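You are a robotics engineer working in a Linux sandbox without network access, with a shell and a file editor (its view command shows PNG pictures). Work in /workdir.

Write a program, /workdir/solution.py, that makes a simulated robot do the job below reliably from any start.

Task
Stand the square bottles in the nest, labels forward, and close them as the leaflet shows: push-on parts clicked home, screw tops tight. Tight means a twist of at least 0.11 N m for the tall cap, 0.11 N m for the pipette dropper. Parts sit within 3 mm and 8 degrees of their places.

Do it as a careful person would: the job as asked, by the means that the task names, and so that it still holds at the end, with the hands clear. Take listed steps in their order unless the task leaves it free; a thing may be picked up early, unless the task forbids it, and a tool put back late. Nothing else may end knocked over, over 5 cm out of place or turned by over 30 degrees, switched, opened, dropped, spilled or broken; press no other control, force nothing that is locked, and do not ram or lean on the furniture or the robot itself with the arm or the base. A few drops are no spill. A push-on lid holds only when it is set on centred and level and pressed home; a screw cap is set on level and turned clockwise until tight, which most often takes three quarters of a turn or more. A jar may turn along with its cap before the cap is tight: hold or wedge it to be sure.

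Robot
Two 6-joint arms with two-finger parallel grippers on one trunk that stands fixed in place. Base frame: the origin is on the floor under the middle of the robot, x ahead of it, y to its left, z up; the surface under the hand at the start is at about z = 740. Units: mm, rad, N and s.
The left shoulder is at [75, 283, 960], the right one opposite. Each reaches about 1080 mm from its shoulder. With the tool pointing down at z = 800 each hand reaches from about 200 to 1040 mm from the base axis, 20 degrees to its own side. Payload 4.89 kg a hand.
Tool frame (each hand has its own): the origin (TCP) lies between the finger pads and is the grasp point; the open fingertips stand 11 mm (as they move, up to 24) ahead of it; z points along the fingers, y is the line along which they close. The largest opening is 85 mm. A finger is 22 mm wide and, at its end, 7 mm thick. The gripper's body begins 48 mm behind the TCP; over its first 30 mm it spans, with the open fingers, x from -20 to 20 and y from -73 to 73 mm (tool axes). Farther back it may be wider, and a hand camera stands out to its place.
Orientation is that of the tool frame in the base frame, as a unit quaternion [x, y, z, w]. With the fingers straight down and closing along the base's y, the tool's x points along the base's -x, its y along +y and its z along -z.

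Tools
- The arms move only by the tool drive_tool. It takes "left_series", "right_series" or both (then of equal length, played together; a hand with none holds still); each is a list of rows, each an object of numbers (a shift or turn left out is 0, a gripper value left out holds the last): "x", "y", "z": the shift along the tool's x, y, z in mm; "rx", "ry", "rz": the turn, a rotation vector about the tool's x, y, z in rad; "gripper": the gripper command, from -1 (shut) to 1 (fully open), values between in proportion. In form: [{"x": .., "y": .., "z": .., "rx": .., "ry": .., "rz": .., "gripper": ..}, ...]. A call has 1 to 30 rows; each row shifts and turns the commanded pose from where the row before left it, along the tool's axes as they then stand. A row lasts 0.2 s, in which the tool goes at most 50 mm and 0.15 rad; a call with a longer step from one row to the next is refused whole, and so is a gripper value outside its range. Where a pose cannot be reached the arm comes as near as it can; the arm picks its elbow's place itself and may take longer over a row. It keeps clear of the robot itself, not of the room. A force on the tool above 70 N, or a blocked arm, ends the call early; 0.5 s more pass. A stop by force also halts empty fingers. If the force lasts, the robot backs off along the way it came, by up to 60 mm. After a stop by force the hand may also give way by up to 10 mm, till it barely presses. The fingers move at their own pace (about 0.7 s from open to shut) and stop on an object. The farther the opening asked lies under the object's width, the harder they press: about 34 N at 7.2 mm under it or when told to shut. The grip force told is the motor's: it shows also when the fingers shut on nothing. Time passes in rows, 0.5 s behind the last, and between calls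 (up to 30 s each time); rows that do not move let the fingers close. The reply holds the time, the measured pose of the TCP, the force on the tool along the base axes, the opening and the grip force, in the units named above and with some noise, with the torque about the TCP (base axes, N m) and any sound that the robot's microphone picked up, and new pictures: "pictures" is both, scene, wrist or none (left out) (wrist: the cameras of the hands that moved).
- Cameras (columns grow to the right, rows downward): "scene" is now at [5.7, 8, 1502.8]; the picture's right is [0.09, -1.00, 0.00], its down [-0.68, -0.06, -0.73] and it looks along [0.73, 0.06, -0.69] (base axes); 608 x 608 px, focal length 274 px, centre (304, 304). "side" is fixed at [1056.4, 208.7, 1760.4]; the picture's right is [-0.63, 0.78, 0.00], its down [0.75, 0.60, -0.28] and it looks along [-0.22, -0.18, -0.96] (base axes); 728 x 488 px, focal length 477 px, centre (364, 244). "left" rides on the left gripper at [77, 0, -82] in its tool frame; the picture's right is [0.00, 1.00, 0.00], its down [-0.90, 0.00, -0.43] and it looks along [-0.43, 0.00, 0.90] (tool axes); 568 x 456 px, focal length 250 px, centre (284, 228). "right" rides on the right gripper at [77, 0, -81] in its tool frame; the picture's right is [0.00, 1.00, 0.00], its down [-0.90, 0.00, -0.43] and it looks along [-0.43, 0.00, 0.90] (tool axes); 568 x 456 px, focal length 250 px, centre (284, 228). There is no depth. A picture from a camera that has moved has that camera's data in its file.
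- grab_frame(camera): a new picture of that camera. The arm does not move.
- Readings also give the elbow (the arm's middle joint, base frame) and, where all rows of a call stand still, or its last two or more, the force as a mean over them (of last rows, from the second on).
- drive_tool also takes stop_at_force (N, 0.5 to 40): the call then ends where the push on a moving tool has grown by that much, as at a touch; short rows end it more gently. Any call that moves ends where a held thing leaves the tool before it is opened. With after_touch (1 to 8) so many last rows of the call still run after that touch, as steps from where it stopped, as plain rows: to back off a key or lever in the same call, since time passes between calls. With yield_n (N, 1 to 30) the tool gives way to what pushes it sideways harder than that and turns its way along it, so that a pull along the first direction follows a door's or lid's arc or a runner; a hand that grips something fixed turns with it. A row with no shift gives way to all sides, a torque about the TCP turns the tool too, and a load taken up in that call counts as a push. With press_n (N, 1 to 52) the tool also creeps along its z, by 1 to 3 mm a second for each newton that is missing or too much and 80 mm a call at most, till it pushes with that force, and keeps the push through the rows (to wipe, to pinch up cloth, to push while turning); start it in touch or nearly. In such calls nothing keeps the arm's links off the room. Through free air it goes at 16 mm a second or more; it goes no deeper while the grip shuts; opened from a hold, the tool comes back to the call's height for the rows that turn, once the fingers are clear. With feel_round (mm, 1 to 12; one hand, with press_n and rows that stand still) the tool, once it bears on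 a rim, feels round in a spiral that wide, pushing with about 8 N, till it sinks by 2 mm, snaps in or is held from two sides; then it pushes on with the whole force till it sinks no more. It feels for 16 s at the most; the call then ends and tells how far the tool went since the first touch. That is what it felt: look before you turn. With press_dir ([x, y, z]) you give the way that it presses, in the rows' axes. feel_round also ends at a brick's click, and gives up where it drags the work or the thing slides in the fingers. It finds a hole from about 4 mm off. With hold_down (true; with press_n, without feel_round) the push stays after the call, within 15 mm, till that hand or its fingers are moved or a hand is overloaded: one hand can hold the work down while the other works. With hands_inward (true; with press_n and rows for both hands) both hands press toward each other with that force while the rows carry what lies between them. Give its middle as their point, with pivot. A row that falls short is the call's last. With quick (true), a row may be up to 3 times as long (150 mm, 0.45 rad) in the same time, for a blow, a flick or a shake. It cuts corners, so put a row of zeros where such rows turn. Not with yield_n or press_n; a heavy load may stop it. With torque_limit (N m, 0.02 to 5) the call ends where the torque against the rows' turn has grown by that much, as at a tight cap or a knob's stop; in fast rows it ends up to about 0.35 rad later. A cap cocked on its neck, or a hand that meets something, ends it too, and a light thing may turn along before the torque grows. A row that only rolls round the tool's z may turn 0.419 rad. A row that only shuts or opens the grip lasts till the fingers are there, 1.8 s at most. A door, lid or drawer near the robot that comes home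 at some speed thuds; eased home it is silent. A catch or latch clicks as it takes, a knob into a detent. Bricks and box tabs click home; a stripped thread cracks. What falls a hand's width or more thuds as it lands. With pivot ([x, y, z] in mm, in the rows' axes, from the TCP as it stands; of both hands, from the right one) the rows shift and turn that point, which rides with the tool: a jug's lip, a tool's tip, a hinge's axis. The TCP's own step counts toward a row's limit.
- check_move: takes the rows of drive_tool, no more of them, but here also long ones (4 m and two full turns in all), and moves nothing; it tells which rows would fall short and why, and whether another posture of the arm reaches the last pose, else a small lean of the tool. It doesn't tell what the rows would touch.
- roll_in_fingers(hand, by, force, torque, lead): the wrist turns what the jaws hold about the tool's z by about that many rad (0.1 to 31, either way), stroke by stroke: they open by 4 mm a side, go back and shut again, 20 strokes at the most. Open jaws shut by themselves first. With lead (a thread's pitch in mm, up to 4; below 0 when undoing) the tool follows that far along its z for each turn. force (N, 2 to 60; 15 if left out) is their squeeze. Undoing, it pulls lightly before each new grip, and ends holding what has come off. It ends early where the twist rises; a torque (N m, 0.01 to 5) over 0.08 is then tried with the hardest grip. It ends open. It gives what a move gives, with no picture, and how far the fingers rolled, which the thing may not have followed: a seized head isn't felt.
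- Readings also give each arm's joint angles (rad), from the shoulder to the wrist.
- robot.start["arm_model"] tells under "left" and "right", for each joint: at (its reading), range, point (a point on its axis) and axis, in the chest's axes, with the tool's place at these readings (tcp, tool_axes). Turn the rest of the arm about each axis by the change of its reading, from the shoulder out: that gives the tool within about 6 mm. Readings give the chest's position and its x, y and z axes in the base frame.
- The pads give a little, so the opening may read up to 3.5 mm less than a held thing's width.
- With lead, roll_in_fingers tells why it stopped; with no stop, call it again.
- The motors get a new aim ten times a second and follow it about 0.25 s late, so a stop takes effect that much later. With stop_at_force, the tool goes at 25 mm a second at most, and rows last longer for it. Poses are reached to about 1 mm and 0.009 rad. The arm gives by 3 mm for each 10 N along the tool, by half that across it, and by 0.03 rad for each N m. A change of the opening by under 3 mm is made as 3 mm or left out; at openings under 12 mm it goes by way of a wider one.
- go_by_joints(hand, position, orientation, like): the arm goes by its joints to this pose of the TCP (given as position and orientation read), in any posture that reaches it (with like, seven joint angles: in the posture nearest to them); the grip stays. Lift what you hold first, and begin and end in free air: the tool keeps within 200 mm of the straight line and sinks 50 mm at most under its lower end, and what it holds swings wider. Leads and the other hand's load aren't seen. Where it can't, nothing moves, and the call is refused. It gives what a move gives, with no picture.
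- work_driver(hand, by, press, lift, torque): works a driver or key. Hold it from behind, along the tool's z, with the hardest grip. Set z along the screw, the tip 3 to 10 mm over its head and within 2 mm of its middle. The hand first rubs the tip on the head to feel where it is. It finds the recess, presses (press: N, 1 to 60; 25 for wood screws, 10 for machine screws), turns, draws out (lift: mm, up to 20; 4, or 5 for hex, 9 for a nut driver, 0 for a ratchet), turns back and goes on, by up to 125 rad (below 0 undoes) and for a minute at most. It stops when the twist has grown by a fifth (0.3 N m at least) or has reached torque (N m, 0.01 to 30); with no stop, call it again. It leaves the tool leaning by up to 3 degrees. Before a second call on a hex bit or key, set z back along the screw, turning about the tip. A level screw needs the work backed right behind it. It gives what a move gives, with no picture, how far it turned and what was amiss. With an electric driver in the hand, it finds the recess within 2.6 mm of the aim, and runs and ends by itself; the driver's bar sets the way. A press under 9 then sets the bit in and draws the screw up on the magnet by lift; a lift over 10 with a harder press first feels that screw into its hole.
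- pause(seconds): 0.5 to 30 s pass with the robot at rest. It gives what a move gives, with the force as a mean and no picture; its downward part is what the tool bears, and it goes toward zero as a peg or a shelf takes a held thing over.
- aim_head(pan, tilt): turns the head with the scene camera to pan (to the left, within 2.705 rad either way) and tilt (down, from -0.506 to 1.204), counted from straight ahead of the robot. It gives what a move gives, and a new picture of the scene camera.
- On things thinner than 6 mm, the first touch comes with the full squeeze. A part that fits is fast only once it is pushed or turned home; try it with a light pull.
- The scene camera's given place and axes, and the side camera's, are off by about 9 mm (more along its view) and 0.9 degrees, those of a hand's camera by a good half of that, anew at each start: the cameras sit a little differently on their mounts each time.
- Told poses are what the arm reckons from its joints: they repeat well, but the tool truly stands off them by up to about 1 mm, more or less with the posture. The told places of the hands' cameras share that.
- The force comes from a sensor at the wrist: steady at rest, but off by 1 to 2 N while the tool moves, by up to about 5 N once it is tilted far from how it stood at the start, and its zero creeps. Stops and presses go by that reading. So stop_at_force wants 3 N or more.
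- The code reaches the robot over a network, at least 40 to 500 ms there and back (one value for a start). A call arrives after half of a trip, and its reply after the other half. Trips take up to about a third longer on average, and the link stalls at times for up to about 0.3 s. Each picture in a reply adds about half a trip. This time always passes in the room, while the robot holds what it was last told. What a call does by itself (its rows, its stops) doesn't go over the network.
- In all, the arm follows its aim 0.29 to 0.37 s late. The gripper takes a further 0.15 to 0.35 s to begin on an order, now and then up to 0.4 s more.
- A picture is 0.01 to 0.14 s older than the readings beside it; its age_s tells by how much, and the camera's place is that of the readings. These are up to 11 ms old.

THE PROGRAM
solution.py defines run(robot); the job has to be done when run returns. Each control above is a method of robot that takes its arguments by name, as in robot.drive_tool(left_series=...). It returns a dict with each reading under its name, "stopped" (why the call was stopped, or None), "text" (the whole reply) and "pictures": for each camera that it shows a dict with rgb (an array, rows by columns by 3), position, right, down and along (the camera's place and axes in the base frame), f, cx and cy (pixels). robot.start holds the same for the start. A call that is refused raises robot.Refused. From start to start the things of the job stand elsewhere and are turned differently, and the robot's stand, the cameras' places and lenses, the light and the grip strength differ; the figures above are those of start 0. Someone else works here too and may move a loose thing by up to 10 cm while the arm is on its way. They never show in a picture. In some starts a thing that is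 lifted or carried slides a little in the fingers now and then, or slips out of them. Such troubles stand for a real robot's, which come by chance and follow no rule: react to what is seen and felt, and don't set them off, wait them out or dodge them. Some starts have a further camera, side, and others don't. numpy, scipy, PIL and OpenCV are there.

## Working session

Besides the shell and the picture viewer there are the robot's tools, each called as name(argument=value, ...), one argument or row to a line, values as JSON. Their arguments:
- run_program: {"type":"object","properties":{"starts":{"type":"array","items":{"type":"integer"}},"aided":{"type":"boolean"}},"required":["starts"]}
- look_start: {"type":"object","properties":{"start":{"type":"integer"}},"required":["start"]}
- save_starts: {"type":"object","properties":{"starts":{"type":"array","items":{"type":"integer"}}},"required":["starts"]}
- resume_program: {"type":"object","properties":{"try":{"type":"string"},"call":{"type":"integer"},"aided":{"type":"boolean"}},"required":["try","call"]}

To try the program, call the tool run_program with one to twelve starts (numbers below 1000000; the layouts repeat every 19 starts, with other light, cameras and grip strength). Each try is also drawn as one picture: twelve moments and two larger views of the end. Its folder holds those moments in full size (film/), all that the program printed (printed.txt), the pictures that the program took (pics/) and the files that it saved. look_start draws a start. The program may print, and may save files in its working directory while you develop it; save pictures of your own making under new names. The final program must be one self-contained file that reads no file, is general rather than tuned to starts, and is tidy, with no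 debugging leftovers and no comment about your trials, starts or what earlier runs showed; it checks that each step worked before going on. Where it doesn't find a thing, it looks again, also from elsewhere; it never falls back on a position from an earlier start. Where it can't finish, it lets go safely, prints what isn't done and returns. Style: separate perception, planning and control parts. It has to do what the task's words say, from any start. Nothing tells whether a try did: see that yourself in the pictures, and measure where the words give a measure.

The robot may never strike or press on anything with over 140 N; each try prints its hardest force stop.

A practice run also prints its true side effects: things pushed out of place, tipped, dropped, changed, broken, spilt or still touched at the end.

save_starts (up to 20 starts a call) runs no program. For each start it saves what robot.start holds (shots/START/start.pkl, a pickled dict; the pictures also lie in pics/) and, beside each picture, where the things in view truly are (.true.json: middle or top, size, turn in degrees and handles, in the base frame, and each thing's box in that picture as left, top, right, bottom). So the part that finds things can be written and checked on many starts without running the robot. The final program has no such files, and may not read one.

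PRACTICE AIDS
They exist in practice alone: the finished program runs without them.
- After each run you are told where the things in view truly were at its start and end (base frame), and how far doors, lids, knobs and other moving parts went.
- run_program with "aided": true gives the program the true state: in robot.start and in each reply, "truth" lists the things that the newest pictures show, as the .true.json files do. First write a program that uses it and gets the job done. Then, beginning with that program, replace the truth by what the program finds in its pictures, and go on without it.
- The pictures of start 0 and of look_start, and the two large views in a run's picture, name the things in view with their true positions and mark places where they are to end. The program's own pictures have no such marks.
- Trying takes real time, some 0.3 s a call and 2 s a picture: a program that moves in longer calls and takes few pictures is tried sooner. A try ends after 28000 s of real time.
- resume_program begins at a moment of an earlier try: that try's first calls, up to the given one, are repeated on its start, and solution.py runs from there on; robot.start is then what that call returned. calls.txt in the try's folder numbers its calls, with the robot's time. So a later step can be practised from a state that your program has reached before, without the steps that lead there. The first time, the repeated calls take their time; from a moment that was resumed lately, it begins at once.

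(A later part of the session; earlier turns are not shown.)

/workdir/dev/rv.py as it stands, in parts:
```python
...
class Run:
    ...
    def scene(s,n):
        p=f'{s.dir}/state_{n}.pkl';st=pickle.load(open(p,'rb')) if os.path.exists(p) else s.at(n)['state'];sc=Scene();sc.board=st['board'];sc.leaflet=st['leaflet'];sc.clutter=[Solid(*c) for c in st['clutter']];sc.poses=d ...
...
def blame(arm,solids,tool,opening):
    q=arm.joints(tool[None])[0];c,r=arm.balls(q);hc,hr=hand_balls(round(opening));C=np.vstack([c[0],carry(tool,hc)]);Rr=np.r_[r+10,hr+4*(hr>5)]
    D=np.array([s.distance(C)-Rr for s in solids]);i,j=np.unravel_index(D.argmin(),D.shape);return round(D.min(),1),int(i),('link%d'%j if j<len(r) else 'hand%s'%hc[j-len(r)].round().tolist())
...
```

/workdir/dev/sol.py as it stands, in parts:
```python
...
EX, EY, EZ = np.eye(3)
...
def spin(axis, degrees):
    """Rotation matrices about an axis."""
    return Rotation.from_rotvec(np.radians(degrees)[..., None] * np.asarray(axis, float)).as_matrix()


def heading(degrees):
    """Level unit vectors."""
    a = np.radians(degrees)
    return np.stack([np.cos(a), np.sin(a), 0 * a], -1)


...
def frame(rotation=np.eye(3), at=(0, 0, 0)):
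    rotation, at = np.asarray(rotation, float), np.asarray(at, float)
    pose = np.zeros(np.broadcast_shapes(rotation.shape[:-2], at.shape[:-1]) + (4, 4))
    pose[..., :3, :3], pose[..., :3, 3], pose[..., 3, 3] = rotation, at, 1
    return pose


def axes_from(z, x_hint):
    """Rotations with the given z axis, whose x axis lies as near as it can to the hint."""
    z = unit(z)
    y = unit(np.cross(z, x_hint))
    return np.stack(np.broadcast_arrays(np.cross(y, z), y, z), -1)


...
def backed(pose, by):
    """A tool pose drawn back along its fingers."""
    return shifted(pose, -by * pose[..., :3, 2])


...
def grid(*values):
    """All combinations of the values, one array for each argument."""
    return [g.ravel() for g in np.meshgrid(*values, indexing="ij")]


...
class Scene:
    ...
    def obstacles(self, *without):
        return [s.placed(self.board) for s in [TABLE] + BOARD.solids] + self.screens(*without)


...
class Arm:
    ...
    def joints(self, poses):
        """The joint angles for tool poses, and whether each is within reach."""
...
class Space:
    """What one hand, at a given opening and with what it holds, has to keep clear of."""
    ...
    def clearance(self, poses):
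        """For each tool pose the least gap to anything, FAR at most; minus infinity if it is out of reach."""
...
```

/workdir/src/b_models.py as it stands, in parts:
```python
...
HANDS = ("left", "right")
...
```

View /workdir/pics/m1.png

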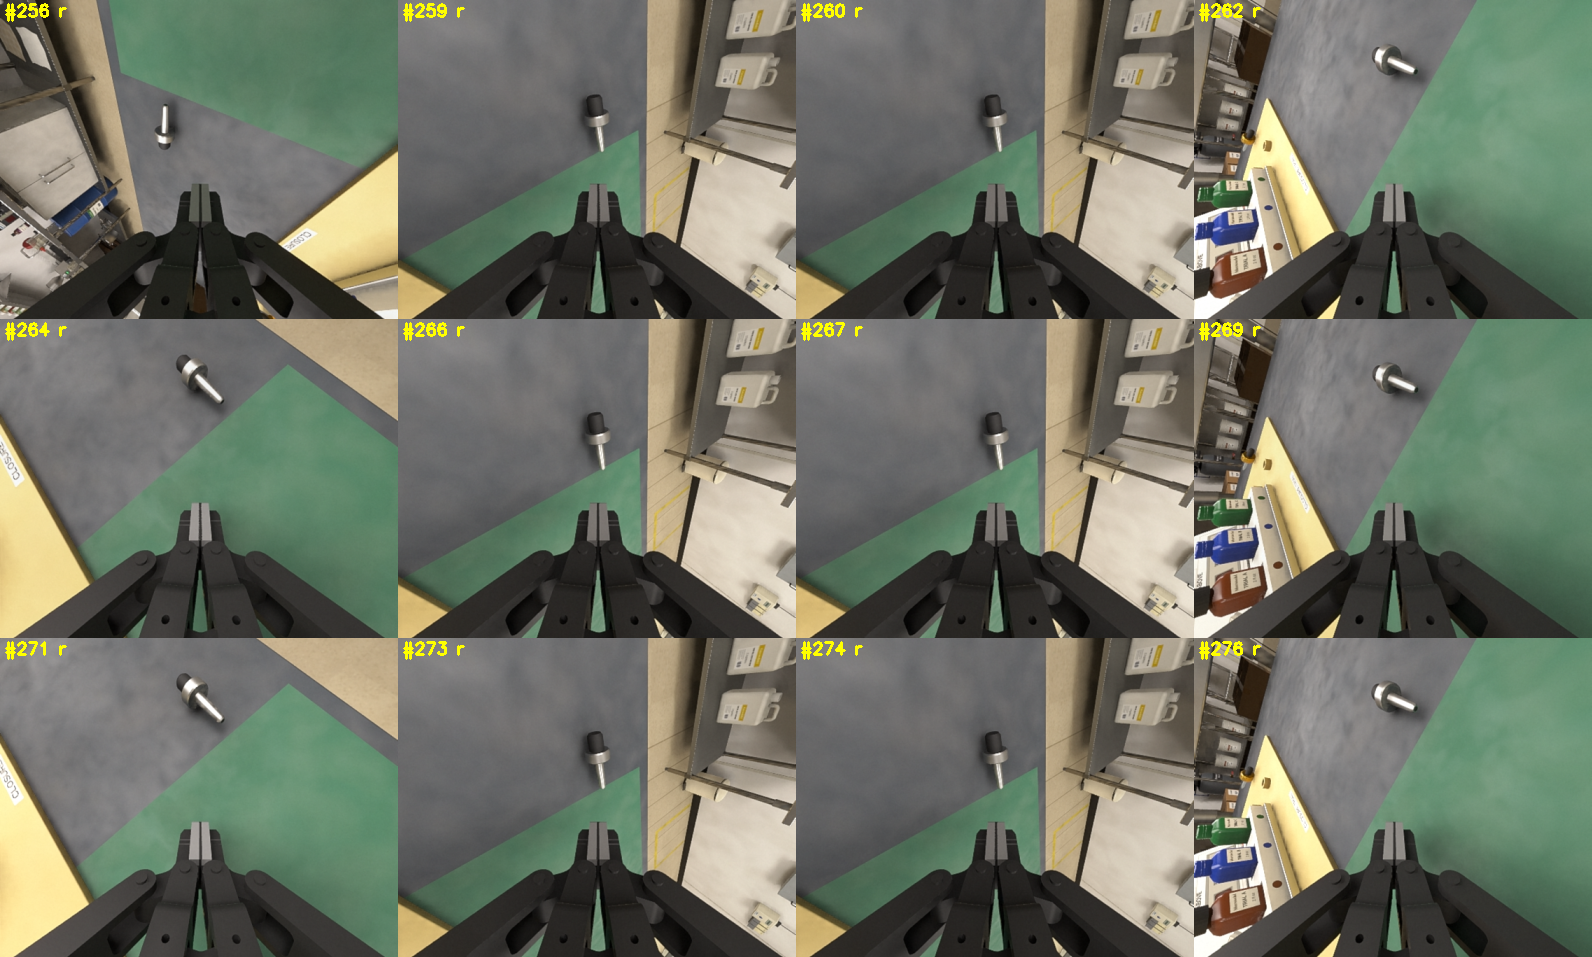

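```bash
cd /workdir; cat > dev/t22.py <<'EOF'
from rv import *
R=Run('033_start1054')
n=[int(l.split()[0][1:]) for l in open(R.dir+'/log.txt') if 'BEGIN pour' in l][0]
sc=R.scene(n);name='pour spout';S=sc.obstacles(name)
for h in HANDS:
  arm=R.arms[h];sp=Space(arm,S,66)
  for lean in (10,20,30,40,50,60,70):
    az,roll=grid(np.arange(-90,91,15),np.arange(0,360,15))
    z=heading(az)*np.sin(np.radians(lean))-np.cos(np.radians(lean))*EZ
    T=backed(frame(axes_from(z,EY)@spin(EZ,roll),(1048,-161,752)),12)
    keep=np.abs(T[:,2,1])<0.15;T=T[keep];az=az[keep]
    c=sp.clearance(T);i=c.argmax()
    print(h,lean,np.isfinite(c).sum(),c[i].round(1),az[i],arm.joints(T[i])[0].round(2),blame(arm,S,T[i],66),sorted(set(az[c>0].tolist())))
EOF
cd dev; OMP_NUM_THREADS=1 python3 t22.py
```

```text
left 10 0 -inf -90 [ 0.38  1.54  0.    1.6   1.41 -1.19] (np.float64(-80.6), 10, 'link30') []
left 20 0 -inf -90 [ 0.34  1.55  0.    1.67  1.24 -1.21] (np.float64(-86.9), 10, 'link38') []
left 30 0 -inf -90 [ 0.31  1.58  0.    1.75  1.07 -1.22] (np.float64(-90.9), 10, 'link38') []
left 40 0 -inf -90 [ 0.27  1.61  0.    1.83  0.9  -1.22] (np.float64(-89.7), 10, 'link38') []
left 50 0 -inf -90 [ 0.25  1.65  0.    1.93  0.73 -1.2 ] (np.float64(-90.3), 10, 'link38') []
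left 60 0 -inf -90 [ 0.22  1.69  0.    2.06  0.56 -1.15] (np.float64(-84.4), 10, 'link38') []
left 70 0 -inf -90 [ 0.2   1.75  0.    2.26  0.4  -1.02] (np.float64(-74.0), 10, 'link38') []
right 10 0 -inf -90 [0.17 1.52 0.   1.49 1.74 1.74] (np.float64(-81.3), 10, 'link39') []
right 20 0 -inf -90 [0.21 1.53 0.   1.45 1.91 1.79] (np.float64(-89.8), 10, 'link39') []
right 30 13 -72.6 30 [0.07 1.43 0.39 2.29 1.35 2.68] (np.float64(-72.6), 10, 'link40') []
right 40 15 -50.4 45 [0.01 1.41 0.5  2.46 1.1  2.37] (np.float64(-50.4), 10, 'link40') []
right 50 15 -31.8 60 [-0.05  1.51  0.37  2.38  0.82  2.3 ] (np.float64(-31.8), 10, 'link40') []
right 60 13 -23.5 60 [-0.07  1.57  0.37  2.58  0.68  2.27] (np.float64(-23.5), 19, 'link11') []
right 70 7 -81.7 45 [-0.05  1.61  0.48  3.16  0.8   2.85] (np.float64(-81.7), 0, 'link0') []
```

```bash
cd /workdir && md5sum solution.py dev/final_035.py && wc -l solution.py && python3 -c "import ast;ast.parse(open('solution.py').read());print('parses')" && python3 dev/lint.py; grep -nE "open\(|pickle|np\.load|imread|imwrite|truth|start [0-9]|trial" solution.py | head -20; ls -t | head -20
```

```text
6111b2379dd51899a28dfa54ef20238f  solution.py
6111b2379dd51899a28dfa54ef20238f  dev/final_035.py
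2506 solution.py
parses
unused def run 2505
undefined set()
long lines []
[(2365, 'print("All three bottles stand in the nest and are closed.")'), (2367, 'print(f"Gave up: {trouble}.")'), (2371, 'print(f"Not done: the {name}; {reason}.")'), (2384, 'print(f"Not all that lies under the leaflet was brought out: {trouble}.")'), (2402, 'print(f"Trouble with the {name}: {trouble}.")'), (2434, 'print(f"Trouble with the {name}: {trouble}.")'), (2502, 'print(f"The hands are not clear: {trouble}.")')]
1:"""Closure trial: stand three square bottles in their nest and close them as the leaflet shows.
857:        trial = copy.deepcopy(scene)
858:        trial.move_nest(start)
860:                        trial.things(), spacing=5)
dev
pics
runs
solution.py
src_bak6
src_bak5
shots
src_bak4
src
src_bak3
src_bak2
src_bak1
start0
```

```bash
cd /workdir && sed -n 1,60p solution.py && sed -n 2340,2506p solution.py
```

```text
"""Closure trial: stand three square bottles in their nest and close them as the leaflet shows.

The file has six parts: geometry, the models of the things, perception, planning, control and the job.
Lengths are in mm, forces in N; poses are 4 x 4 matrices in the robot's base frame.
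"""
import contextlib
import copy
import heapq
import itertools
from collections import Counter
from dataclasses import dataclass, replace
from functools import cached_property, lru_cache, partial
from operator import itemgetter

import cv2
import numpy as np
from scipy.spatial.transform import Rotation


# ======================================================================================================
# Geometry
# ======================================================================================================

EX, EY, EZ = np.eye(3)
TOOL_DOWN = np.diag([-1.0, 1.0, -1.0])
SECOND = itemgetter(1)


def length(v):
    return np.linalg.norm(v, axis=-1)


def unit(v):
    v = np.asarray(v, float)
    return v / np.maximum(length(v), 1e-12)[..., None]


def spin(axis, degrees):
    """Rotation matrices about an axis."""
    return Rotation.from_rotvec(np.radians(degrees)[..., None] * np.asarray(axis, float)).as_matrix()


def heading(degrees):
    """Level unit vectors."""
    a = np.radians(degrees)
    return np.stack([np.cos(a), np.sin(a), 0 * a], -1)


def angle_between(a, b):
    return np.degrees(np.arccos(np.clip((unit(a) * unit(b)).sum(-1), -1, 1)))


def frame(rotation=np.eye(3), at=(0, 0, 0)):
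    rotation, at = np.asarray(rotation, float), np.asarray(at, float)
    pose = np.zeros(np.broadcast_shapes(rotation.shape[:-2], at.shape[:-1]) + (4, 4))
    pose[..., :3, :3], pose[..., :3, 3], pose[..., 3, 3] = rotation, at, 1
    return pose


def axes_from(z, x_hint):
SETBACKS = (Trouble, ArithmeticError, LookupError, ValueError)


class Job:
    """Takes the steps in their order, checks each and tries it again if need be."""

    ATTEMPTS = 11

    def __init__(self, robot):
        self.rig, self.scene = Rig(robot), Scene()
        self.mover = Mover(self.rig, self.scene)
        self.observer = Observer(self.mover)
        self.handler = Handler(self.observer)
        self.open_steps = dict.fromkeys(STEPS, "it was not begun")

    def work(self):
        try:
            self.observer.survey()
            for names in ((*BOTTLES, *STEPS), STEPS):
                self.uncover()
                for name in names:
                    if name in self.open_steps and not self.open_steps.keys() & {STEPS[name].base, *STEPS[name].after}:
                        self.take_step(name)
            self.review()
            if not self.open_steps:
                print("All three bottles stand in the nest and are closed.")
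        except SETBACKS as trouble:
            print(f"Gave up: {trouble}.")
        finally:
            self.clear_hands()
        for name, reason in self.open_steps.items():
            print(f"Not done: the {name}; {reason}.")

    def uncover(self):
        """If the leaflet has fallen over the work, holds it aside and brings what lay under it to open ground."""
        loose = [name for name in self.open_steps if not self.scene.in_seat(name)]
        if not loose or self.scene.leaflet is None or self.scene.leaflet[2, 0] < 0:
            return
        lifter = LeafletLifter(self.mover)
        try:
            lifter.take()
            for name, sighting in self.observer.find_covered(OTHER[lifter.hand], loose).items():
                self.bring_out(name, sighting)
        except SETBACKS as trouble:
            print(f"Not all that lies under the leaflet was brought out: {trouble}.")
        self.mover.daring = 0
        try:
            lifter.put_back()
        except Trouble:
            lifter.put_back()
        self.handler.free_hand()
        self.observer.find_leaflet_again()

    def bring_out(self, name, sighting):
        """Moves a thing from the leaflet's place to open ground."""
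        tried_grasps = []
        for _ in range(5):
            if sighting is None or not self.scene.is_covered(name, sighting.pose):
                return
            try:
                return self.handler.set_down(self.take(name, replace(sighting, oriented=False), 0, tried_grasps).goal)
            except Trouble as trouble:
                print(f"Trouble with the {name}: {trouble}.")
                self.handler.free_hand()
                sighting = self.observer.inspect(name, self.scene.poses[name])

    def take_step(self, name):
        """Moves a thing, by way of open ground if need be, till it is seen to sit right in its seat and is fast."""
        tried_grasps, detours, clicks, plan = [], 0, self.rig.clicks, None
        for _ in range(self.ATTEMPTS):
            self.mover.daring = 0
            try:
                if self.scene.in_seat(name):
                    sighting = self.secure(name, clicks)
                    if sighting is None:
                        del self.open_steps[name]
                        return
                else:
                    if plan and plan.final:
                        plan = None
                        self.review()
                    sighting = self.observer.locate(name, self.open_steps)
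                    if sighting is None:
                        self.open_steps[name] = "it was not found"
                        return
                self.open_steps[name] = "it does not sit right"
                plan = self.take(name, sighting, detours, tried_grasps)
                clicks = self.rig.clicks
                if plan.final:
                    self.handler.set_in(plan.goal)
                else:
                    self.handler.set_down(plan.goal)
                    detours += 1
            except SETBACKS as trouble:
                print(f"Trouble with the {name}: {trouble}.")
                self.open_steps[name] = str(trouble)
                self.handler.free_hand()

    def take(self, name, sighting, detours, tried_grasps):
        """Picks a thing up for its best transfer, and gives that. The hand goes into soft clutter only if it must."""
        hands = [hand for hand in HANDS if hand != self.mover.busy]
        for daring in (0, 8, 16, 30):
            self.mover.daring = daring
            plans = plan_transfers(name, sighting.pose, hands, self.scene, self.handler.space_for(name),
                                   sighting.oriented, 35 * 3 ** detours, tried_grasps)
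            if plans:
                tried_grasps.append(sighting.pose @ plans[0].grasp)
                self.handler.pick(name, plans[0], sighting)
                return plans[0]
        raise Trouble("it is out of the fingers' reach")

    def secure(self, name, clicks_before):
        """Checks a thing in its seat and fastens it. Gives None if all is well, else how it is seen to sit."""
        step, handler = STEPS[name], self.handler
        amiss = self.check_seat(name, step.rest + 4)
        if amiss:
            self.review()
            amiss = self.check_seat(name, step.rest + 4)
        if amiss or not step.fastening:
            return amiss
        fast = handler.press_home(name, clicks_before) if step.fastening == "push" else handler.screw_tight(name)
        if not fast:
            amiss = self.check_seat(name, 2.5)
            if amiss and step.fastening == "screw":
                handler.unscrew(name)
        if not amiss:
            self.scene.poses[name][2, 3] = self.scene.seat(name)[2, 3]
        return amiss

    def check_seat(self, name, height):
        """Looks at a thing in its seat. Gives None if it sits right and no higher than given, else how it sits."""
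        sighting, seat, top = self.observer.measure_seated(name), self.scene.seat(name), SHAPES[name].height * EZ
        if sighting is None:
            self.scene.note_fall(name, seat[:3, 3])
            raise Trouble("it did not stay in its seat")
        off = carry(sighting.pose, top) - carry(seat, top)
        turn = np.degrees(length(turn_between(seat, aligned(name, sighting.pose, seat))))
        if length(off[:2]) > 4 or off[2] > height or turn > 8:
            self.scene.poses[name] = sighting.pose
            return sighting
        self.scene.poses[name] = shifted(seat, [*off[:2].clip(-POCKET_PLAY, POCKET_PLAY), STEPS[name].rest])
        return None

    def review(self):
        """Looks whether the nest has slid or a seated bottle has been tipped, and straightens such a bottle."""
        bottles = [name for name in BOTTLES if name not in self.open_steps]
        for _ in range(3):
            tipped = self.observer.look_over_nest(bottles)
            if not tipped:
                return
            for name, pose in tipped.items():
                self.handler.straighten(name, pose)
        raise Trouble("a bottle does not stay upright in its pocket")

    def clear_hands(self):
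        """Lets go of anything that is held and takes both hands away from the work."""
        if self.scene.board is None:
            return
        for action in (self.handler.free_hand, *(partial(self.mover.park, hand) for hand in HANDS)):
            try:
                action()
            except Trouble as trouble:
                print(f"The hands are not clear: {trouble}.")


def run(robot):
    Job(robot).work()
```

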